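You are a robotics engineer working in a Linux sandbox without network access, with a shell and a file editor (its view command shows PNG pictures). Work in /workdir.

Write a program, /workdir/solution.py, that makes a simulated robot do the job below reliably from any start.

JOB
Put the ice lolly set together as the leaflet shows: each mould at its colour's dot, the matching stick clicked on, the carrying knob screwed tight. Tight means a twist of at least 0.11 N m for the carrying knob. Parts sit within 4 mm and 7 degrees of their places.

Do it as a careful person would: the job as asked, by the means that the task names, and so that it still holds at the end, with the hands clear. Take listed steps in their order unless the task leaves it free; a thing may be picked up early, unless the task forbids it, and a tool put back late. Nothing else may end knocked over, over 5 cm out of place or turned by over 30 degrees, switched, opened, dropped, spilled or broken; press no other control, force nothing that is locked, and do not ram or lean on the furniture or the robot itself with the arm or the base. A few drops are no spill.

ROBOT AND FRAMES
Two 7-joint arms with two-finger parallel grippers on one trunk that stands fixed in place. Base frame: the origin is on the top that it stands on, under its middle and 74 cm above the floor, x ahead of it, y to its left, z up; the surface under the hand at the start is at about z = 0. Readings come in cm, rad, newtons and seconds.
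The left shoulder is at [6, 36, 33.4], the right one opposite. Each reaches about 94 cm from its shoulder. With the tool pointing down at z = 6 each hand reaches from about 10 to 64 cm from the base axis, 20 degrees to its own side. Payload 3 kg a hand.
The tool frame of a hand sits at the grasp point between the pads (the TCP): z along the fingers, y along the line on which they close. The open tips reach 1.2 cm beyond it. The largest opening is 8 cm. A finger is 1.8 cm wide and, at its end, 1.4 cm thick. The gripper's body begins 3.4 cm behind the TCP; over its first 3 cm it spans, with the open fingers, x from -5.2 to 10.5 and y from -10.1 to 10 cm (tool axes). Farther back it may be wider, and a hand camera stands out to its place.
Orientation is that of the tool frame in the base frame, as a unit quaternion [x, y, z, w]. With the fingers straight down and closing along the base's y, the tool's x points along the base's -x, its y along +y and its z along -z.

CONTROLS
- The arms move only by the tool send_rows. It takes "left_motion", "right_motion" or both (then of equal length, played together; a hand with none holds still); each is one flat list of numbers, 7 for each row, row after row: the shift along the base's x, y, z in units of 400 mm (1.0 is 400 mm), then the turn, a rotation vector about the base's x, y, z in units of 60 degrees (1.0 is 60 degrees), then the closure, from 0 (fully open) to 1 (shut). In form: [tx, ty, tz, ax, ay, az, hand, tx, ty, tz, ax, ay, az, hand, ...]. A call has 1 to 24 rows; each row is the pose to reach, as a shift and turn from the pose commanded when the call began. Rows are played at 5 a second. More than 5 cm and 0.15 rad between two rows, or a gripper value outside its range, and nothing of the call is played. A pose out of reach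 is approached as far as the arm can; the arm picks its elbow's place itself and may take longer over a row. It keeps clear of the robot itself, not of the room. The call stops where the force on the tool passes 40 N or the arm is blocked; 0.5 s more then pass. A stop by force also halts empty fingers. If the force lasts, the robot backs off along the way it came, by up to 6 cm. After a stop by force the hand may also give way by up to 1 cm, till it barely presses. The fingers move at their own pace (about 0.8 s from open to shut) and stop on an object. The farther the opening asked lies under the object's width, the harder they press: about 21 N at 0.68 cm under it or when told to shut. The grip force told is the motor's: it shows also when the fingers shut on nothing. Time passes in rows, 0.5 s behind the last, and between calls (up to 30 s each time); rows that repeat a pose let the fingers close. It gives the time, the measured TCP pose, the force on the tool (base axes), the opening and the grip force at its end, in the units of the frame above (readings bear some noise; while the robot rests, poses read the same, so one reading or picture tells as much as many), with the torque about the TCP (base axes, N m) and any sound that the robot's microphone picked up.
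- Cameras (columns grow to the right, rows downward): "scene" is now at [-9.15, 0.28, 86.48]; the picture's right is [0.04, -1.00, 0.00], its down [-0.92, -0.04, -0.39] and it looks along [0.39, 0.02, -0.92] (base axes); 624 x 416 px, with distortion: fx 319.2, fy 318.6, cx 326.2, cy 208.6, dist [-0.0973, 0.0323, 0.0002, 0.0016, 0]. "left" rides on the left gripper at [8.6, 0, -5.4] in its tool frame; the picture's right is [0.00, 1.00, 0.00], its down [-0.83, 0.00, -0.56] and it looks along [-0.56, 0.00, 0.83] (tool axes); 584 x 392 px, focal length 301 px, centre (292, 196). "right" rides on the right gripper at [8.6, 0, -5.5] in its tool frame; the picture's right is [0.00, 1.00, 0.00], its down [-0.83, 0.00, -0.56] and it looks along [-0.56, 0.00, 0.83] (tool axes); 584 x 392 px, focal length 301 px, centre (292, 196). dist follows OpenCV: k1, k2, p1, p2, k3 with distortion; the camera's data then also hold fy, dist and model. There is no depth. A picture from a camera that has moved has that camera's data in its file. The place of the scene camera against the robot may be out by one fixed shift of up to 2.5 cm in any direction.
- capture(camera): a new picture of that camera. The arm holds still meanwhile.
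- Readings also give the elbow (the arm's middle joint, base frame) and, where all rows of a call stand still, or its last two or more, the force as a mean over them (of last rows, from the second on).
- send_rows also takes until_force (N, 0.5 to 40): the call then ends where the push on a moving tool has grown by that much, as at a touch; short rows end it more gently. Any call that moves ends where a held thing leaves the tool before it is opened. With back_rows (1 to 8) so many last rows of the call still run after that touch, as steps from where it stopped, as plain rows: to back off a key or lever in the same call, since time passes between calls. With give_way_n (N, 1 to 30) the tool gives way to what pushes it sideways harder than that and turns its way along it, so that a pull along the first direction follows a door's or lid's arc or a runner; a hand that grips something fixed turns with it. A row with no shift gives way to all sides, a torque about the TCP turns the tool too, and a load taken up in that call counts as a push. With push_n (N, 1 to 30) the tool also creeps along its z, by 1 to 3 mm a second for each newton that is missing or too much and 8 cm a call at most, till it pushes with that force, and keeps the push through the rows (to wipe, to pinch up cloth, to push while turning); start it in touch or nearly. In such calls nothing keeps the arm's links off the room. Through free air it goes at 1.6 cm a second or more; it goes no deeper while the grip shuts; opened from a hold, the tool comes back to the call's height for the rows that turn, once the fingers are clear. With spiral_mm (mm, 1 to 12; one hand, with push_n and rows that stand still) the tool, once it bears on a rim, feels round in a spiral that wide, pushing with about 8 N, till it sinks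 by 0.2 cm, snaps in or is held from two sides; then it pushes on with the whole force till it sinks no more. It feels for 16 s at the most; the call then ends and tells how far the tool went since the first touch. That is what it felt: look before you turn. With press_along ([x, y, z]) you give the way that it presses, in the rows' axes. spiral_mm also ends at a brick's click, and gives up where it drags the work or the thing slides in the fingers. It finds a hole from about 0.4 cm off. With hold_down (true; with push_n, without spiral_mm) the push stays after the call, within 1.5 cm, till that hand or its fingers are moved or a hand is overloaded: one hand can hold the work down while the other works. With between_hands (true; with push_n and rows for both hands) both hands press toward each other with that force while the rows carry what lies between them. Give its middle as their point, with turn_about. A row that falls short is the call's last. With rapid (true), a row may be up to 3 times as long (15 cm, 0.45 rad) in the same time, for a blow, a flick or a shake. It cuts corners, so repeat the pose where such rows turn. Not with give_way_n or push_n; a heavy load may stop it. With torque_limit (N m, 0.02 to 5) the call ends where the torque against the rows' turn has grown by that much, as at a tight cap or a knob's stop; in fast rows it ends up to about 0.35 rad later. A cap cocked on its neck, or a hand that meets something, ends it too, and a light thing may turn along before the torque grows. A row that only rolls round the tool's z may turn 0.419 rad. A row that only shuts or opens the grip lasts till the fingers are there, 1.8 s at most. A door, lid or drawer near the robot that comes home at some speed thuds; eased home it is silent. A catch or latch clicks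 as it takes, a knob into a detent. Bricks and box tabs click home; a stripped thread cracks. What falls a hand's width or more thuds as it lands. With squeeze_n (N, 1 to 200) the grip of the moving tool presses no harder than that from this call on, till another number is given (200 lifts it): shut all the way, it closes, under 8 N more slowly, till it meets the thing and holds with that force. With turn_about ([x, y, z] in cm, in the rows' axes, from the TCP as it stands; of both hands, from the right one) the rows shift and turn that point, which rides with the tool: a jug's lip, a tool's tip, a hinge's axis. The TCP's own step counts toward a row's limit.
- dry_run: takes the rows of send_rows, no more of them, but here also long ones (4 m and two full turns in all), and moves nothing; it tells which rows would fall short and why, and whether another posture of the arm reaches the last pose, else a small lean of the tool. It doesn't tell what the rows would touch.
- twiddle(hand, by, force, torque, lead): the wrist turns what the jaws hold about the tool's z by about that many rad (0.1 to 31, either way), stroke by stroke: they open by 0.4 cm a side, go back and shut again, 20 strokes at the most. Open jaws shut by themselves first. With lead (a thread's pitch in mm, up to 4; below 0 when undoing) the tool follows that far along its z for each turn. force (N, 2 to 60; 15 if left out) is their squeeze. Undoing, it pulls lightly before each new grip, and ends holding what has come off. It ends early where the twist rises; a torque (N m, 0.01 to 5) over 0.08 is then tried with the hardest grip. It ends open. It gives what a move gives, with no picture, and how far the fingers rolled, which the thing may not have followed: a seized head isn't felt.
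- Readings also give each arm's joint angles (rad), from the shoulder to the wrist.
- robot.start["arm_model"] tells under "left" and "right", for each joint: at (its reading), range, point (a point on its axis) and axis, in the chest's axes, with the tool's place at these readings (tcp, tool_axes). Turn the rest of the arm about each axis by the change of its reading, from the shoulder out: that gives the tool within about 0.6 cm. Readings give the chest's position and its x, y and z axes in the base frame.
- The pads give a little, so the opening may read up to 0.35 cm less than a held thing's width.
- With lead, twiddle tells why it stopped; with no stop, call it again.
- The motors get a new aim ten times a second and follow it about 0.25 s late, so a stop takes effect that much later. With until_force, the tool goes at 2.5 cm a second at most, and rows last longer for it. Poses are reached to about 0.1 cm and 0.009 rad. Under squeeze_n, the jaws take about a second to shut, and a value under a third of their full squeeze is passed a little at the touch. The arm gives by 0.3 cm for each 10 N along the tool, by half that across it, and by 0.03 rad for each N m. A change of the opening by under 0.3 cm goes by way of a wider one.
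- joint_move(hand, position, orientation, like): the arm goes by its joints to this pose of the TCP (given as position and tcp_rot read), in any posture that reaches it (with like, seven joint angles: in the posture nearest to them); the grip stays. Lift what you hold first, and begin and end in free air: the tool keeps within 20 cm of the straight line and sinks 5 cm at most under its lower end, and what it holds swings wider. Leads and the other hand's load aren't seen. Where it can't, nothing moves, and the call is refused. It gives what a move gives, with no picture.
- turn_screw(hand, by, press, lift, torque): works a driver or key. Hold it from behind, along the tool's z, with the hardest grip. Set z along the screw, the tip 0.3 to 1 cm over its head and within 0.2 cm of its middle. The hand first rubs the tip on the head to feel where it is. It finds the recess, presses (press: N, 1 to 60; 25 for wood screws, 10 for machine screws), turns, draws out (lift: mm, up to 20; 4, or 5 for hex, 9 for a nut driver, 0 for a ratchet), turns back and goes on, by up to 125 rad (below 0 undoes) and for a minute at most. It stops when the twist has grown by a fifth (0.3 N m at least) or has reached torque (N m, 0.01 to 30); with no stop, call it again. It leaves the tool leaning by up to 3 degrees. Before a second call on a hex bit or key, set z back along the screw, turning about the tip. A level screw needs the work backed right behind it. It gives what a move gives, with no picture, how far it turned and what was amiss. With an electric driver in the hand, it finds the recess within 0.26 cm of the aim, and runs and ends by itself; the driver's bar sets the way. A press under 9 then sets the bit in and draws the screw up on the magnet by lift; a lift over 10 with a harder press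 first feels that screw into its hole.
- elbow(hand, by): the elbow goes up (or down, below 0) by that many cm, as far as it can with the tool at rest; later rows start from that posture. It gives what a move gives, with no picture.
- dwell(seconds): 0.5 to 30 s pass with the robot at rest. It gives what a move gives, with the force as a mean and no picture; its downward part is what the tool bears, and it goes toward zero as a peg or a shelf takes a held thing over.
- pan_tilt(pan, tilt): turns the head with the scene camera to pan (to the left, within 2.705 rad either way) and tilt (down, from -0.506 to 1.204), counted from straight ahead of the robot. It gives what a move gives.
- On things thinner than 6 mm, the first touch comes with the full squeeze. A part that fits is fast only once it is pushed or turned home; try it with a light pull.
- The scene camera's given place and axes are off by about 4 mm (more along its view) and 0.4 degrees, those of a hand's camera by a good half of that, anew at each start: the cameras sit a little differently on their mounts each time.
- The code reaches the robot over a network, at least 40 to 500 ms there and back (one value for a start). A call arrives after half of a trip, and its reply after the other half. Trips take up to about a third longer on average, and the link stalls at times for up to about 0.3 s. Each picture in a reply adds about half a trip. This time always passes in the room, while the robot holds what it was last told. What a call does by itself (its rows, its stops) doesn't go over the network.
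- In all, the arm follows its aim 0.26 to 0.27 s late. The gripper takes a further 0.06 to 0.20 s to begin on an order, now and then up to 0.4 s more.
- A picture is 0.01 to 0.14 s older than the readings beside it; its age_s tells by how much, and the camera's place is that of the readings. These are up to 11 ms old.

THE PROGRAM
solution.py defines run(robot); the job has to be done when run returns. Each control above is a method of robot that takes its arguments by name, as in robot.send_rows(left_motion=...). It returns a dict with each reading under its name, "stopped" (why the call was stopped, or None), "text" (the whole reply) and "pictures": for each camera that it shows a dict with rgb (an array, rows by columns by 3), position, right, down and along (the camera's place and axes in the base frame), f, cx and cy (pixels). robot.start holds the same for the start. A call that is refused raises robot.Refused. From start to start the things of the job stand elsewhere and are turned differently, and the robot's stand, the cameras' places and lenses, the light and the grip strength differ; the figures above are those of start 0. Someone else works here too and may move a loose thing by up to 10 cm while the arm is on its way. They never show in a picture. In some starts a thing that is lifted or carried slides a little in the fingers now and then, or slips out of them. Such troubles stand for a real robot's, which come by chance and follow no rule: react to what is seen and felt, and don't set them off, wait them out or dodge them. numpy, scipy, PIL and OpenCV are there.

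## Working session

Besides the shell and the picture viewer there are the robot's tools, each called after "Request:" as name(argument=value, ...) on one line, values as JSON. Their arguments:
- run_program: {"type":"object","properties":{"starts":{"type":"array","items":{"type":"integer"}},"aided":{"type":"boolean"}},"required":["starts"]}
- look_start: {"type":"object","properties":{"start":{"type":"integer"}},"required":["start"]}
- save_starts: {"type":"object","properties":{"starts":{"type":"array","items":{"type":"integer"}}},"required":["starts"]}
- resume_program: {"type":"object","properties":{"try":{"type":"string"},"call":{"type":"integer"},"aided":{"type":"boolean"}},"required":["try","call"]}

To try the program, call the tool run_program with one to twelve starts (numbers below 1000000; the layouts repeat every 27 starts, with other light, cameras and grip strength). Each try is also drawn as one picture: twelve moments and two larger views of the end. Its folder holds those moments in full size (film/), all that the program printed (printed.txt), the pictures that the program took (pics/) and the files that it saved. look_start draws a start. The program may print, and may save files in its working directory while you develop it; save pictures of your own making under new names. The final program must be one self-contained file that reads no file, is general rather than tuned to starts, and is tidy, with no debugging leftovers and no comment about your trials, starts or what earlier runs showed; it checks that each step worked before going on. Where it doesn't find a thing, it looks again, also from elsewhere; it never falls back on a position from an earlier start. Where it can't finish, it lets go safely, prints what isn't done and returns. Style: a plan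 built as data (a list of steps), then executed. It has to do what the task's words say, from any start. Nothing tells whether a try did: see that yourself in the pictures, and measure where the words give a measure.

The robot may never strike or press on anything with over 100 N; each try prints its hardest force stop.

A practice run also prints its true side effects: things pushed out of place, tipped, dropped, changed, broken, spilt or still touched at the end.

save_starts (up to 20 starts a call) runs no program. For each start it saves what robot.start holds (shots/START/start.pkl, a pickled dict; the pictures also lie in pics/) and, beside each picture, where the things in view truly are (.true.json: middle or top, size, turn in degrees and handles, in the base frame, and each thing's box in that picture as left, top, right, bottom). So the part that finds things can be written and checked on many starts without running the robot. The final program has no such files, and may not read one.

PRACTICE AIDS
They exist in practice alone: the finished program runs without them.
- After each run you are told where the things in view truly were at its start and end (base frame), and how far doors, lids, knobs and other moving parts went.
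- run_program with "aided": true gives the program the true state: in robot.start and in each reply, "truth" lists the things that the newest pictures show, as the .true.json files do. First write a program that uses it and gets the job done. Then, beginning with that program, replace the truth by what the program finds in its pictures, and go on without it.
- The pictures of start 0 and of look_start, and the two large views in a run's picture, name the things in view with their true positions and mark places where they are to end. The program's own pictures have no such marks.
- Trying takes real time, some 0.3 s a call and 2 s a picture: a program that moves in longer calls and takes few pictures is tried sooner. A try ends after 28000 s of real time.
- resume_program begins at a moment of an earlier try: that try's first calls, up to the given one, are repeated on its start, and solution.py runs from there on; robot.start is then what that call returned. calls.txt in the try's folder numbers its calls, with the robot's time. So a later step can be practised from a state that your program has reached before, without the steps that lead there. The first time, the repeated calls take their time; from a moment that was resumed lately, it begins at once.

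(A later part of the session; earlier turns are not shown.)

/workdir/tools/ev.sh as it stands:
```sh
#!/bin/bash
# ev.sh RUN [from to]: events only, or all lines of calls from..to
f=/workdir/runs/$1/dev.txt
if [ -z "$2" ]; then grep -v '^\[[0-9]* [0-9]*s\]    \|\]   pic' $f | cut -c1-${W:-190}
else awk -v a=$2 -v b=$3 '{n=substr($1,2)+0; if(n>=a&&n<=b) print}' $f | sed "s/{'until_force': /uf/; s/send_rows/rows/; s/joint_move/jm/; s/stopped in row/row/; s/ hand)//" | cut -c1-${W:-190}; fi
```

```bash
cd /workdir && W=230 tools/ev.sh 022_start5 | awk '{n=substr($1,2)+0; if(n>=175&&n<=440) print}' | cut -c1-200 | head -60
```

```text
[179 435s] inspect yellow stick 0.83 held [-3.89  0.07  0.64] z[-1.    0.01 -0.  ] ERR [-0.11 -0.1   0.01] tilt 35/36 yaw 2 (0.4s)
[185 447s] inspect yellow stick 0.89 held [-0.08 -0.01  3.39] z[-0.    0.01 -1.  ] ERR [-0.21 -0.13 -0.06] tilt 35/36 yaw 1 (0.2s)
[189 458s] inspect yellow stick 0.82 held [ 0.08 -0.    3.16] z[ 0.  0. -1.] ERR [0.05 0.03 0.15] tilt 0/1 yaw -0 (0.1s)
[189 458s] find_seat [36.1  -5.59  7.6 ] ERR [0.   0.01 0.  ] tilt 0/0 yaw 1 (0.2s)
[195 472s] sits_right yellow stick True off [0.09 0.06 0.  ] ERR [0.   0.01 0.  ] tilt 0/1 yaw -0 (0.1s)
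[199 480s] refit orange stick 0.93 moved [-0.04 -0.05 -0.08  0.    0.   -0.  ] ERR [ 0.04 -0.01 -0.09] tilt 108/106 yaw 0 (0.1s)
[202 485s] refit orange stick 0.96 moved [-0.05 -0.04 -0.06  0.   -0.01  0.  ] ERR [-0.01 -0.02 -0.09] tilt 107/106 yaw 2 (0.1s)
[202 485s] pick orange stick right z-1.8 w1.2 p75 s0.9 k15 q[ 0.71  0.6  -0.8   2.84  2.56 -0.17 -0.86] out[0. 0. 0.]  (2.9s)
[203 490s] route 15 (7.9s)
[219 526s] refit orange stick 0.85 moved [-0.04 -0.16 -0.08  0.02  0.06 -0.03] ERR [ 0.01 -0.14 -0.11] tilt 107/106 yaw -1 (0.1s)
[219 526s] confirm orange stick ERR [ 0.02 -0.04 -0.08] tilt 107/106 yaw 0 (0.4s)
[226 541s] inspect orange stick 0.8 held [1.69 0.03 0.3 ] z[ 0.96 -0.04 -0.28] ERR [-0.03 -0.07 -0.01] tilt 104/105 yaw 2 (0.2s)
[226 541s] passing z3.3 w1.2 p45 s0.0 k0 (1.5s)
[235 563s] inspect orange stick 0.47 held [1.73 0.03 0.24] z[ 0.96 -0.05 -0.28] ERR [ 0.08 -0.11  0.  ] tilt 57/59 yaw -5 (3.3s)
[241 578s] inspect orange stick 0.5 held [-2.33  0.01  2.3 ] z[ 0.71  0.   -0.71] ERR [-0.02 -0.08  0.03] tilt 57/59 yaw 3 (1.5s)
[244 586s] REFUSED joint_move it found no way there; nothing moved left [ 2.19 -0.24 -1.29  2.56  2.59  0.11  0.16] from [array([ 1.18, -0.08, -0.17,  2.49,  0.27,  0.27, -1.75]), array([ 0.02, -0.6 ,
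[246 590s] REFUSED joint_move it found no way there; nothing moved left [ 2.19 -0.24 -1.29  2.56  2.59  0.11  0.16] from [array([ 1.47, -0.36, -0.57,  2.67,  1.  ,  0.16, -0.45]), array([ 0.02, -0.6 ,
[249 597s] inspect orange stick 0.9 held [-2.4   0.    2.32] z[ 0.71  0.   -0.71] ERR [-0.01  0.07 -0.05] tilt 0/3 yaw 0 (0.1s)
[249 597s] PRINT Trying to click the orange stick on: the orange mould is not where it was.
[280 678s] survey redm:1.00 oram:1.00 yelm:1.00 grem:1.00 blum:1.00 purm:1.00 reds:0.86 oras:0.00 yels:1.00 gres:0.86 blus:0.86 purs:0.87 knok:0.90 (20.4s)
[283 688s] inspect orange stick 0.71 held [-2.41  0.04  2.33] z[ 0.71  0.   -0.71] ERR [ 0.06 -0.06  0.01] tilt 45/48 yaw 0 (1.4s)
[287 701s] inspect orange stick 0.92 held [-2.46  0.03  2.36] z[ 0.71  0.   -0.7 ] ERR [-0.05 -0.05 -0.06] tilt 0/3 yaw 1 (0.1s)
[287 701s] PRINT Trying to click the orange stick on: the orange mould is not where it was.
[319 784s] survey redm:1.00 oram:1.00 yelm:1.00 grem:1.00 blum:1.00 purm:1.00 reds:0.85 oras:0.00 yels:1.00 gres:0.86 blus:0.86 purs:0.87 knok:0.89 (21.5s)
[321 790s] REFUSED joint_move it found no way there; nothing moved left [ 0.2  -0.06 -0.    2.7  -0.    0.5  -1.9 ] from [array([ 0. , -0.6,  0. ,  1.9,  0. ,  1.6,  0. ]), array([ 0. , -0.6, -0. ,  1
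[325 800s] inspect orange stick 0.62 held [-2.44  0.06  2.42] z[ 0.71  0.   -0.7 ] ERR [-0.   -0.06 -0.14] tilt 45/48 yaw -0 (1.4s)
[326 800s] REFUSED joint_move it found no way there; nothing moved left [-1.73  0.25  2.24  2.74 -1.29 -0.31 -2.46] from [array([ 0.21, -0.06, -0.01,  2.7 , -0.01,  0.5 , -1.9 ]), array([ 0.  , -0.6 ,
[326 800s] route 3 (3.2s)
[331 817s] inspect orange stick 0.9 held [-2.5   0.06  2.45] z[ 0.71  0.   -0.7 ] ERR [-0.05 -0.1  -0.15] tilt 1/2 yaw -0 (0.1s)
[331 817s] PRINT Trying to click the orange stick on: the orange mould is not where it was.
[363 901s] survey redm:1.00 oram:1.00 yelm:1.00 grem:1.00 blum:1.00 purm:1.00 reds:0.86 oras:0.00 yels:1.00 gres:0.86 blus:0.86 purs:0.87 knok:0.90 (22.7s)
[365 907s] REFUSED joint_move it found no way there; nothing moved left [ 0.2  -0.06 -0.    2.7  -0.    0.5  -1.9 ] from [array([-0. , -0.6,  0. ,  1.9, -0. ,  1.6,  0. ]), array([-0.  , -0.59,  0.  ,
[369 917s] inspect orange stick 0.71 held [-2.53  0.05  2.38] z[ 0.71  0.   -0.7 ] ERR [ 0.01 -0.06 -0.09] tilt 46/48 yaw 0 (1.4s)
[371 923s] REFUSED joint_move it found no way there; nothing moved left [-1.98  0.47  2.28  2.85 -1.93 -0.3  -2.08] from [array([-0.88,  0.2 ,  1.13,  2.78, -0.97,  0.1 , -1.98]), array([-0.  , -0.59,
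[373 926s] REFUSED joint_move it found no way there; nothing moved left [-0.96  0.88  1.45  2.65 -2.29  0.28 -1.92] from [array([-0.89,  0.25,  1.4 ,  2.46, -1.45, -0.13, -1.95]), array([-0.  , -0.59,
[376 932s] inspect orange stick 0.9 held [-2.55  0.05  2.44] z[ 0.72  0.   -0.7 ] ERR [-0.01 -0.02 -0.17] tilt 1/2 yaw 0 (0.1s)
[376 932s] PRINT Trying to click the orange stick on: the orange mould is not where it was.
[384 954s] put_down left [41.99 23.91 12.89] (1.7s)
[413 1030s] survey redm:1.00 oram:1.00 yelm:1.00 grem:1.00 blum:1.00 purm:1.00 reds:0.86 oras:0.73 yels:1.00 gres:0.82 blus:0.82 purs:0.87 knok:0.89 (21.3s)
[415 1034s] refit red stick 0.99 moved [-0.03 -0.01 -0.07 -0.01  0.    0.  ] ERR [-0.01 -0.05 -0.13] tilt 117/119 yaw 3 (0.1s)
[417 1040s] refit red stick 0.74 moved [-0.07  0.05 -0.04  0.02  0.   -0.01] ERR [-0.04 -0.02 -0.16] tilt 119/119 yaw -2 (0.1s)
[417 1040s] pick red stick right z-2.0 w0.3 p90 s0.0 k0 q[-0.39  0.27  0.16  2.44  0.22  0.9   0.3 ] out[0. 0. 0.]  (1.3s)
[420 1048s] refit red stick 0.99 moved [-0.02  0.05 -0.1   0.   -0.01 -0.01] ERR [ 0.01 -0.01 -0.23] tilt 118/119 yaw -1 (0.1s)
[420 1048s] confirm red stick ERR [-0.   -0.03 -0.2 ] tilt 118/119 yaw -2 (0.3s)
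[427 1061s] inspect red stick None held [-2.09 -0.    0.  ] z[-1. -0. -0.] ERR [-0.02 -0.01 -0.2 ] tilt 118/119 yaw 0 (0.1s)
[427 1061s] passing z3.3 w1.2 p0 s0.0 k0 (1.7s)
[433 1076s] inspect red stick 0.91 held [-1.87 -0.01 -0.26] z[-1.   -0.01  0.01] ERR [ 0.09 -0.11 -0.1 ] tilt 29/29 yaw -0 (0.3s)
[439 1088s] inspect red stick 0.92 held [-0.04  0.03  3.41] z[ 0. -0. -1.] ERR [ 0.18 -0.2  -0.19] tilt 28/29 yaw 0 (0.2s)
```

```bash
cd /workdir && W=200 tools/ev.sh 022_start13 58 82; echo; W=200 tools/ev.sh 022_start13 183 222 | grep -v "pic \|jm "
```

```text
[58 123s]    jm left [38.34 43.47 12.32] o 4.51 F [-0.2, 0.0, 0.6] Tz -0.01     
[59 123s]   pic 16 left
[59 123s] refit orange mould 0.97 moved [-0.    0.03  0.09  0.    0.   -0.01] ERR [-0.09  0.11  0.02] tilt 0/0 yaw -1 (0.1s)
[59 123s] confirm orange mould ERR [-0.09  0.11  0.02] tilt 0/0 yaw -1 (0.1s)
[60 124s]    rows left [38.34 43.46 12.5 ] o 4.51 F [-0.1, 0.1, 0.0] Tz -0.02     
[61 127s]    rows left [36.96 43.1   7.6 ] o 4.51 F [0.5, 0.3, 0.0] Tz 0.02 uf3.0}    
[62 128s]    rows left [37.   43.13  7.69] o 2.77 F [0.6, -0.6, 2.7] Tz -0.04     
[63 130s]    rows left [37.07 43.12  7.84] o 2.63 F [0.4, 0.4, 0.9] Tz -0.03 uf10}    
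[64 132s]    rows left [37.02 43.17 11.47] o 2.57 F [-0.4, 0.3, -0.4] Tz -0.01 uf10}    
[65 134s]    rows left [37.11 43.21 15.54] o 2.57 F [-0.3, 0.2, 0.0] Tz 0.0 uf10}    
[66 134s]   pic 17 left
[66 134s] inspect orange mould 0.84 held [-0.05 -0.34  3.9 ] z[ 0.02  0.1  -1.  ] ERR [-0.06  0.17 -0.02] tilt 9/9 yaw 1 (0.5s)
[67 136s]    jm left [40.09 44.05 27.13] o 2.57 F [0.3, 0.0, -0.8] Tz -0.02     
[68 139s]    jm left [33.88  0.24 16.45] o 2.57 F [-0.5, -0.3, -0.3] Tz 0.02     DQ like [ 1.18  0.05 -0.26  2.48 -0.01  0.71  1.2 ] got [ 0.99  0.05 -0.07  2.48 -0.02  0.71  1.21]
[69 139s]   pic 18 left
[69 139s] inspect orange mould 0.83 held [-0.04 -0.35  3.91] z[ 0.01  0.1  -0.99] ERR [ 0.15  0.05 -0.08] tilt 0/1 yaw 0 (0.2s)
[69 139s] find_seat [33.87  0.3   4.5 ] ERR [ 0.01  0.07 -0.  ] tilt 0/0 yaw 0 (0.2s)
[70 141s]    rows left [33.9   0.33 16.44] o 2.57 F [0.1, -0.3, -0.2] Tz 0.0     
[71 143s]    rows left [33.99  0.24 13.39] o 2.57 F [-0.3, -0.5, -0.7] Tz 0.0 uf4.5}    
[72 146s]    rows left [33.85  0.28 12.54] o 2.53 F [0.3, 0.5, -0.6] Tz -0.04 uf2.5} row 9 (left: FORCE   
[73 147s]    rows left [33.88  0.28 12.54] o 2.53 F [0.8, 0.7, -0.7] Tz 0.0 uf5} row 3 (left: FORCE   
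[74 148s]    rows left [33.86  0.15 16.45] o 2.53 F [-0.3, -0.2, 0.4] Tz 0.02     
[74 148s] PRINT Trying to set the orange mould at its dot: it did not go into its seat.
[75 151s]    jm left [47.42 25.53 20.72] o 2.53 F [-0.1, -0.5, 0.4] Tz -0.01     
[76 153s]    jm left [41.99 52.01 14.99] o 2.53 F [-0.6, 0.2, 0.2] Tz -0.02     
[77 153s]   pic 19 left
[77 153s] inspect orange mould 0.79 held [-0.01 -0.33  3.9 ] z[ 0.01  0.09 -1.  ] ERR [ 0.1   0.15 -0.01] tilt 5/5 yaw -0 (0.5s)
[78 155s]    jm left [47.35 25.67 20.65] o 2.53 F [-0.2, 0.7, 0.1] Tz 0.02     
[79 157s]    jm left [33.83  0.28 16.44] o 2.53 F [0.5, -0.7, -0.1] Tz -0.02     DQ like [ 0.55  0.05  0.36  2.49 -0.07  0.7   1.25] got [ 0.39  0.05  0.52  2.49 -0.07  0.7   1.26]
[80 157s]   pic 20 left
[80 157s] inspect orange mould 0.82 held [-0.01 -0.32  3.91] z[ 0.01  0.09 -1.  ] ERR [ 0.09  0.   -0.09] tilt 1/1 yaw -0 (0.2s)
[80 157s] find_seat [33.86  0.3   4.5 ] ERR [ 0.01  0.06 -0.  ] tilt 0/0 yaw 0 (0.2s)
[81 158s]    rows left [33.85  0.23 16.41] o 2.53 F [-0.1, 0.9, -0.5] Tz 0.02     
[82 161s]    rows left [33.89  0.33 13.6 ] o 2.53 F [0.3, 0.7, 0.2] Tz 0.0 uf4.5}    

[183 341s]    rows left [26.63 -1.73 11.94] o 1.19 F [0.4, 0.5, 0.0] Tz -0.01 uf10}    
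[184 343s]    rows left [26.64 -1.85 11.33] o 1.19 F [0.3, -0.4, 2.0] Tz 0.03 uf8} row 8 (left: FORCE   
[185 344s]    rows left [26.99 -1.7  11.88] o 1.19 F [0.0, -0.7, -0.6] Tz -0.01 uf10}    
[186 347s]    rows left [27.02 -1.77 11.  ] o 1.19 F [-0.6, -1.5, 6.0] Tz 0.01 uf8}    
[187 348s]    rows left [26.99 -1.84 10.74] o 1.19 F [0.1, 1.3, 3.0] Tz 0.0 uf14} row 4 (left: FORCE HEARD snap  
[188 349s]    rows left [26.98 -1.83 10.7 ] o 2.57 F [0.7, -0.4, -0.3] Tz 0.02     
[189 351s]    rows left [26.87 -1.92 15.75] o 2.57 F [0.6, 0.5, -1.6] Tz 0.0     
[190 351s] sits_right yellow stick False off [ 0.05  0.02 -0.  ] ERR [-0.1   0.03 -0.  ] tilt 0/0 yaw 1 (0.1s)
[190 351s] PRINT Trying to click the yellow stick on: the yellow stick is not where it was.
[219 425s] survey redm:1.00 oram:1.00 yelm:1.00 grem:1.00 blum:1.00 purm:1.00 reds:0.80 oras:0.80 yels:0.67 gres:0.84 blus:0.86 purs:0.86 knok:0.76 (34.4s)
[220 427s]    rows right [30.89 12.13 22.12] o 0.01 F [0.3, -0.2, 0.6] Tz 0.01     
[222 430s] PRINT Trying to click the yellow stick on: the rack is not where it was.
```

```bash
cd /workdir && W=200 tools/ev.sh 022_start22 120 158 | grep -v "pic "; echo; W=200 tools/ev.sh 022_start16 172 194 | grep -v "pic "
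```

```text
[120 230s]    rows right [31.38 -1.52 12.67] o 3.94 F [-1.0, -0.3, 0.4] Tz 0.01     
[121 230s] sits_right purple mould True off [0. 0. 0.] ERR [-0.05  0.03 -0.  ] tilt 0/0 yaw 0 (0.1s)
[121 230s] pick blue mould right z4.1 w2.5 p15 s0.5 k30 q[ 0.75  1.26  0.86  1.14 -0.59  0.59 -1.79] out[ 0.   -0.01  0.25]  (1.0s)
[122 232s]    rows right [31.37 -1.53 12.66] o 5.02 F [0.2, -0.5, 0.3] Tz 0.0     
[123 234s]    jm right [28.81 26.11 17.03] o 5.02 F [-0.1, -1.3, 0.0] Tz -0.02     
[124 237s]    jm right [26.83 45.2  11.98] o 5.02 F [0.2, -0.1, 0.6] Tz 0.0     
[125 237s] refit blue mould 1.0 moved [ 0.26 -0.21  0.17 -0.03 -0.01  0.01] ERR [ 0.12 -0.09  0.01] tilt 0/0 yaw -0 (0.1s)
[125 237s] confirm blue mould ERR [ 0.12 -0.09  0.01] tilt 0/0 yaw -0 (0.1s)
[126 238s]    rows right [27.11 45.28 12.33] o 5.02 F [-0.1, 0.2, 0.1] Tz -0.02     
[127 241s]    rows right [25.97 47.52  7.97] o 5.02 F [-0.3, 0.1, 0.3] Tz -0.01 uf3.0}    
[128 243s]    rows right [26.02 47.59  8.21] o 2.71 F [0.7, -1.2, 2.4] Tz -0.01     
[129 244s]    rows right [26.03 47.6   8.22] o 2.71 F [0.1, 0.2, 0.2] Tz 0.0 uf10}    
[130 246s]    rows right [26.   47.53 11.99] o 2.71 F [0.4, 0.6, 0.5] Tz 0.01 uf10}    
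[131 248s]    rows right [26.17 47.38 16.07] o 2.71 F [0.1, -0.5, -0.3] Tz 0.0 uf10}    
[132 248s] inspect blue mould 0.92 held [0.37 1.06 4.21] z[-0.19 -0.29 -0.94] ERR [-0.11 -0.   -0.11] tilt 12/12 yaw 1 (0.5s)
[133 251s]    jm right [28.74 41.65 26.29] o 2.7 F [0.3, 0.6, 0.0] Tz -0.06     
[134 255s]    jm right [24.19 -5.39 21.53] o 2.7 F [-0.1, -0.4, -1.3] Tz -0.01     
[135 256s]    jm right [22.8  -4.34 16.82] o 2.7 F [0.4, 0.1, -0.2] Tz -0.01     
[136 256s] inspect blue mould 0.89 held [0.37 1.06 4.23] z[-0.19 -0.29 -0.94] ERR [-0.12 -0.07 -0.02] tilt 0/1 yaw 0 (0.1s)
[136 256s] find_seat [22.5  -4.33  4.5 ] ERR [ 0.13 -0.01 -0.  ] tilt 0/0 yaw 0 (0.1s)
[137 257s]    rows right [22.96 -4.37 16.82] o 2.7 F [0.0, -1.6, 0.8] Tz 0.02     
[138 260s]    rows right [22.98 -4.34 13.94] o 2.7 F [0.4, 0.5, 0.0] Tz -0.01 uf4.5}    
[139 262s]    rows right [23.05 -4.36 12.97] o 2.68 F [-1.2, -0.7, 0.6] Tz -0.02 uf2.5} row 9 (right: FORCE   
[140 263s]    rows right [23.05 -4.34 12.97] o 2.68 F [-0.8, -0.1, 1.0] Tz 0.01 uf5} row 2 (right: FORCE   
[141 264s]    rows right [23.07 -4.35 16.83] o 2.68 F [-0.3, -0.1, -0.1] Tz -0.01     
[141 264s] PRINT Trying to set the blue mould at its dot: it did not go into its seat.
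[142 266s]    jm right [24.47 -5.43 21.52] o 2.68 F [-0.8, -0.4, -1.1] Tz 0.0     
[143 269s]    jm right [34.06 36.03 15.02] o 2.68 F [0.0, -0.2, -0.3] Tz -0.03     
[144 269s] inspect blue mould 0.88 held [0.33 1.03 4.23] z[-0.18 -0.27 -0.95] ERR [ 0.01 -0.09 -0.02] tilt 19/19 yaw -0 (0.5s)
[145 272s]    jm right [30.37 20.22 29.47] o 2.68 F [-0.1, -0.1, 0.3] Tz -0.04     
[146 274s]    jm right [22.98 -4.44 16.86] o 2.68 F [-0.6, 0.6, 0.7] Tz -0.01     
[147 274s] inspect blue mould 0.93 held [0.32 1.01 4.25] z[-0.18 -0.27 -0.95] ERR [-0.12 -0.08 -0.09] tilt 0/1 yaw 0 (0.2s)
[147 274s] find_seat [22.41 -4.34  4.5 ] ERR [ 0.05 -0.01 -0.  ] tilt 0/0 yaw 0 (0.1s)
[148 276s]    rows right [23.   -4.38 16.85] o 2.68 F [-0.2, -0.1, 0.1] Tz -0.01     
[149 278s]    rows right [22.91 -4.34 13.96] o 2.68 F [-0.1, -0.7, -0.5] Tz 0.02 uf4.5}    
[150 281s]    rows right [22.95 -4.36 12.67] o 2.68 F [0.0, -0.1, 0.2] Tz 0.02 uf2.5}    
[151 285s]    rows right [22.95 -4.41  8.8 ] o 2.67 F [0.4, 0.3, 0.0] Tz 0.0 uf5} row 18 (right: FORCE   
[152 286s]    rows right [22.95 -4.4   8.8 ] o 5.09 F [0.3, -0.1, -0.8] Tz 0.03     
[153 288s]    rows right [24.08 -5.41 13.48] o 5.09 F [0.2, 0.5, 0.1] Tz -0.01     
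[154 288s] sits_right blue mould True off [0. 0. 0.] ERR [ 0.01 -0.14 -0.  ] tilt 0/1 yaw 0 (0.1s)
[154 288s] pick green mould right z3.6 w2.5 p15 s0.0 k0 q[ 1.03  0.6   0.13  1.71 -0.18  1.09 -0.23] out[-0.   -0.    0.25]  (0.7s)
[155 290s]    rows right [24.08 -5.41 13.47] o 3.88 F [0.0, 0.1, 0.7] Tz 0.02     
[156 292s]    jm right [25.66 10.93 16.96] o 3.88 F [-0.3, 0.9, -0.9] Tz 0.01     
[157 295s]    jm right [32.76 19.86 12.9 ] o 3.88 F [0.7, 0.7, -0.5] Tz 0.02     
[158 295s] refit green mould 0.04 moved [ 0.45 -0.18 -0.02 -0.    0.    0.02] ERR [ 2.12  0.82 -0.  ] tilt 0/0 yaw 10 (0.1s)
[158 295s] PRINT Trying to set the green mould at its dot: the green mould is not where it was.

[172 360s]    rows right [21.93  2.93  7.98] o 3.88 F [0.7, 0.6, -0.4] Tz -0.01     
[173 362s]    rows right [22.13  2.89 12.98] o 3.88 F [0.5, -0.7, 0.4] Tz -0.02     
[174 362s] sits_right green mould True off [0. 0. 0.] ERR [ 0.02 -0.12 -0.  ] tilt 0/0 yaw -1 (0.1s)
[175 364s]    jm right [37.36 -9.11 15.48] o 3.88 F [0.2, 0.1, 0.1] Tz 0.0     
[176 366s]    jm right [ 43.83 -26.59  14.74] o 3.88 F [0.2, -0.9, -0.6] Tz -0.02     
[177 366s] refit yellow stick 0.77 moved [-0.13  0.03  0.05  0.01  0.02 -0.  ] ERR [-0.12  0.03 -0.  ] tilt 0/0 yaw 1 (0.1s)
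[177 366s] pick yellow stick left z3.3 w1.2 p0 s0.0 k0 q[ 1.23  0.76 -0.09  1.44  0.06  0.92 -0.47] out[-0.01  0.    0.25]  (8.1s)
[178 377s]    rows left [43.28 36.06 64.28] o 2.61 F [-0.3, 0.9, -0.1] Tz 0.03     
[179 378s]    jm right [ 43.73 -26.48  28.76] o 3.88 F [-0.2, 0.2, -0.3] Tz 0.03     
[180 383s]    jm right [ 43.23 -36.02  64.35] o 3.88 F [-0.3, 0.4, -0.3] Tz 0.02     
[181 387s]    jm left [48.   -0.84 49.16] o 2.61 F [0.2, 0.7, -0.5] Tz -0.01     
[182 390s]    jm left [ 35.04 -30.78  14.18] o 2.61 F [-0.3, 0.0, -0.3] Tz -0.01     
[183 390s] refit yellow stick 0.97 moved [-0.05 -0.19  0.03  0.02  0.02 -0.02] ERR [-0.03 -0.18 -0.02] tilt 0/0 yaw 0 (0.1s)
[183 390s] confirm yellow stick ERR [-0.03 -0.18 -0.02] tilt 0/0 yaw 0 (0.1s)
[184 391s]    rows left [ 35.28 -31.02  14.26] o 2.61 F [1.1, -0.7, 0.3] Tz -0.03     
[185 394s]    rows left [ 35.11 -31.07   9.21] o 2.61 F [0.2, -0.1, -0.3] Tz 0.0 uf3.0}    
[186 396s]    rows left [ 35.11 -31.07   9.22] o 1.12 F [-0.1, -0.2, 0.1] Tz 0.01     
[187 397s]    rows left [ 35.13 -31.07   9.42] o 1.12 F [-0.3, 0.5, 0.6] Tz -0.02 uf10}    
[188 399s]    rows left [ 35.15 -31.11  13.15] o 1.12 F [-0.1, -0.3, -0.3] Tz 0.01 uf10}    
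[189 402s]    rows left [ 35.04 -31.07  17.21] o 1.13 F [0.4, -0.4, -0.7] Tz -0.03 uf10}    
[190 402s] inspect yellow stick 0.93 held [0.09 0.05 3.24] z[-0.01  0.01 -1.  ] ERR [ 0.1  -0.08  0.07] tilt 0/0 yaw -0 (0.2s)
[191 404s]    jm left [ 32.37 -22.42  23.88] o 1.13 F [0.3, -0.4, 0.0] Tz -0.01     
[192 406s]    jm left [ 28.74 -11.54  18.88] o 1.13 F [-0.5, 0.0, -0.3] Tz -0.01     
[193 406s] inspect yellow stick 0.8 held [0.13 0.05 3.22] z[-0.    0.01 -1.  ] ERR [ 0.11 -0.03  0.06] tilt 1/0 yaw -0 (0.1s)
[193 406s] find_seat [ 28.87 -11.57   7.6 ] ERR [ 0.07 -0.07 -0.  ] tilt 0/0 yaw 0 (0.2s)
[194 408s]    rows left [ 28.81 -11.69  18.84] o 1.13 F [0.2, 0.2, 0.0] Tz -0.01     
```

```bash
cd /workdir && W=200 tools/ev.sh 022_start21 38 77 | grep -v "pic "; ls runs/022_start13/pics | head -5; ls runs/022_start13/pics | wc -l
```

```text
[38 95s]    rows right [31.59 21.3  13.11] o 3.93 F [0.3, -0.4, 0.1] Tz 0.02     
[39 98s]    rows right [31.52 21.24  8.06] o 3.93 F [0.1, -0.3, 0.1] Tz 0.01 uf3.0}    
[40 99s]    rows right [31.52 21.24  8.07] o 2.49 F [0.0, 0.1, 0.1] Tz 0.01     
[41 100s]    rows right [31.53 21.24  8.38] o 2.49 F [-0.1, 0.2, 0.9] Tz 0.0 uf10}    
[42 103s]    rows right [31.51 21.37 11.98] o 2.49 F [0.5, -0.3, -0.2] Tz 0.01 uf10}    
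[43 106s]    rows right [31.48 21.31 16.26] o 2.49 F [0.4, -1.0, 0.3] Tz 0.0 uf10}    
[44 106s] inspect yellow mould 0.83 held [-0.27 -0.03  3.6 ] z[ 0.01 -0.01 -1.  ] ERR [ 0.12  0.08 -0.04] tilt 0/0 yaw -0 (0.4s)
[45 109s]    jm right [31.51 -1.04 16.07] o 2.49 F [0.2, -0.5, 0.1] Tz -0.04     
[46 109s] inspect yellow mould 0.71 held [-0.27 -0.04  3.6 ] z[ 0.01 -0.01 -1.  ] ERR [-0.04  0.04 -0.04] tilt 0/1 yaw 0 (0.2s)
[46 109s] find_seat [31.45 -0.78  4.5 ] ERR [ 0.13  0.01 -0.  ] tilt 0/0 yaw 0 (0.1s)
[47 111s]    rows right [31.61 -1.03 16.09] o 2.49 F [-0.7, 0.2, -0.3] Tz -0.04     
[48 114s]    rows right [31.65 -0.95 13.11] o 2.49 F [0.6, 0.8, -0.6] Tz -0.05 uf4.5}    
[49 116s]    rows right [31.54 -1.11 12.25] o 2.49 F [0.1, -0.3, 0.5] Tz 0.02 uf2.5} row 7 (right: FORCE   
[50 117s]    rows right [31.56 -1.08 12.25] o 2.49 F [-1.3, -0.9, 1.2] Tz 0.03 uf5} row 2 (right: FORCE   
[51 119s]    rows right [31.64 -0.95 16.3 ] o 2.49 F [-0.8, -0.7, -0.2] Tz 0.0     
[51 119s] PRINT Trying to set the yellow mould at its dot: it did not go into its seat.
[52 122s]    jm right [29.97 15.96 14.95] o 2.49 F [0.7, -0.1, -0.5] Tz 0.0     
[53 122s] inspect yellow mould 0.81 held [-0.29 -0.05  3.61] z[ 0.01 -0.01 -1.  ] ERR [-0.03  0.15 -0.06] tilt 0/0 yaw -0 (0.5s)
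[54 126s]    jm right [31.61 -1.01 16.13] o 2.49 F [-0.2, 0.0, 0.0] Tz -0.01     
[55 126s] inspect yellow mould 0.69 held [-0.24 -0.04  3.59] z[ 0.01 -0.01 -1.  ] ERR [-0.03  0.06  0.03] tilt 0/1 yaw 0 (0.2s)
[55 126s] find_seat [31.49 -0.83  4.5 ] ERR [ 0.06 -0.03 -0.  ] tilt 0/0 yaw -0 (0.1s)
[56 128s]    rows right [31.59 -1.02 16.1 ] o 2.49 F [0.8, -0.5, 0.6] Tz -0.02     
[57 131s]    rows right [31.61 -1.01 13.17] o 2.49 F [0.3, -0.3, -0.1] Tz 0.01 uf4.5}    
[58 133s]    rows right [31.55 -0.95 11.95] o 2.49 F [-0.7, -0.9, -0.4] Tz 0.02 uf2.5}    
[59 137s]    rows right [31.64 -0.93  8.09] o 2.49 F [0.4, 0.7, 1.5] Tz -0.02 uf5} row 17 (right: FORCE   
[60 139s]    rows right [31.65 -0.93  8.09] o 3.87 F [-0.2, -0.6, 0.1] Tz 0.04     
[61 141s]    rows right [31.57 -1.04 13.08] o 3.87 F [0.6, -0.3, 0.2] Tz 0.0     
[62 141s] sits_right yellow mould True off [0. 0. 0.] ERR [-0.11  0.07 -0.  ] tilt 0/0 yaw -0 (0.1s)
[62 141s] pick orange mould left z3.6 w2.5 p0 s0.0 k15 q[ 0.02 -0.07 -0.06  2.74 -0.01  0.74 -1.57] out[0.   0.   0.25]  (1.7s)
[63 144s]    rows left [43.24 35.99 64.31] o 4.48 F [-0.3, 0.9, 1.0] Tz -0.02     
[64 149s]    jm right [ 43.2  -36.03  64.35] o 3.87 F [-0.2, -0.4, 0.1] Tz 0.02     
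[65 149s] REFUSED jm it found no way there; nothing moved left [ 0.02 -0.07 -0.06  2.74 -0.01  0.74 -1.57] from [array([ 0. , -0.6,  0. ,  1.9, -0. ,  1.6,  0. ]), array([-0. , -0.6,  0. ,  1.9,  0. ,
[66 152s]    jm left [39.88 37.22 38.88] o 4.48 F [-0.3, -0.3, 0.1] Tz -0.01     
[67 154s]    jm left [41.14 37.29 17.72] o 4.48 F [0.2, 0.0, 0.0] Tz -0.02     
[68 155s]    jm left [39.85 37.24 12.87] o 4.48 F [0.4, 0.3, 0.0] Tz 0.0     
[69 155s] refit orange mould 1.0 moved [ 0.02 -0.07  0.07 -0.   -0.    0.01] ERR [-0.01 -0.11 -0.  ] tilt 0/0 yaw -0 (0.1s)
[69 155s] confirm orange mould ERR [-0.01 -0.11 -0.  ] tilt 0/0 yaw -0 (0.1s)
[70 157s]    rows left [39.84 37.09 12.99] o 4.48 F [-0.7, -0.6, 0.6] Tz 0.0     
[71 160s]    rows left [38.66 37.16  8.05] o 4.48 F [-0.1, 0.6, 0.6] Tz 0.02 uf3.0}    
[72 162s]    rows left [38.73 37.14  8.15] o 2.74 F [3.4, -0.2, 2.1] Tz -0.04     
[73 163s]    rows left [38.64 37.15  8.27] o 2.71 F [2.4, -0.7, 0.8] Tz 0.04 uf10}    
[74 165s]    rows left [38.66 37.17 12.  ] o 2.56 F [-0.5, 0.1, 0.2] Tz -0.05 uf10}    
[75 168s]    rows left [38.68 37.06 16.24] o 2.51 F [0.2, -0.1, 0.5] Tz 0.0 uf10}    
[76 168s] inspect orange mould 0.84 held [-0.04  0.16  3.82] z[ 0.01 -0.04 -1.  ] ERR [ 0.04 -0.12  0.01] tilt 13/12 yaw -0 (0.5s)
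[77 171s]    jm left [37.04 18.64 42.12] o 2.51 F [0.3, -0.6, 0.6] Tz -0.02     
000_left.json
000_left.png
000_right.json
000_right.png
000_scene.json
132
```

```bash
cd /workdir; wc -l src/*.py; ls runs | tail -5; free -m
```

```text
    12 src/00_head.py
   177 src/10_geometry.py
   147 src/20_arm.py
   155 src/30_space.py
   112 src/40_things.py
   256 src/45_vision.py
   272 src/50_finding.py
    79 src/55_scene.py
   180 src/60_robot.py
   230 src/65_planning.py
   224 src/70_looking.py
   310 src/80_handling.py
    53 src/90_plan.py
  2207 total
022_start22
022_start25
022_start5
022_start7
022_start8
               total        used        free      shared  buff/cache   available
Mem:            3987         344        3306          13         558        3642
Swap:              0           0           0
```

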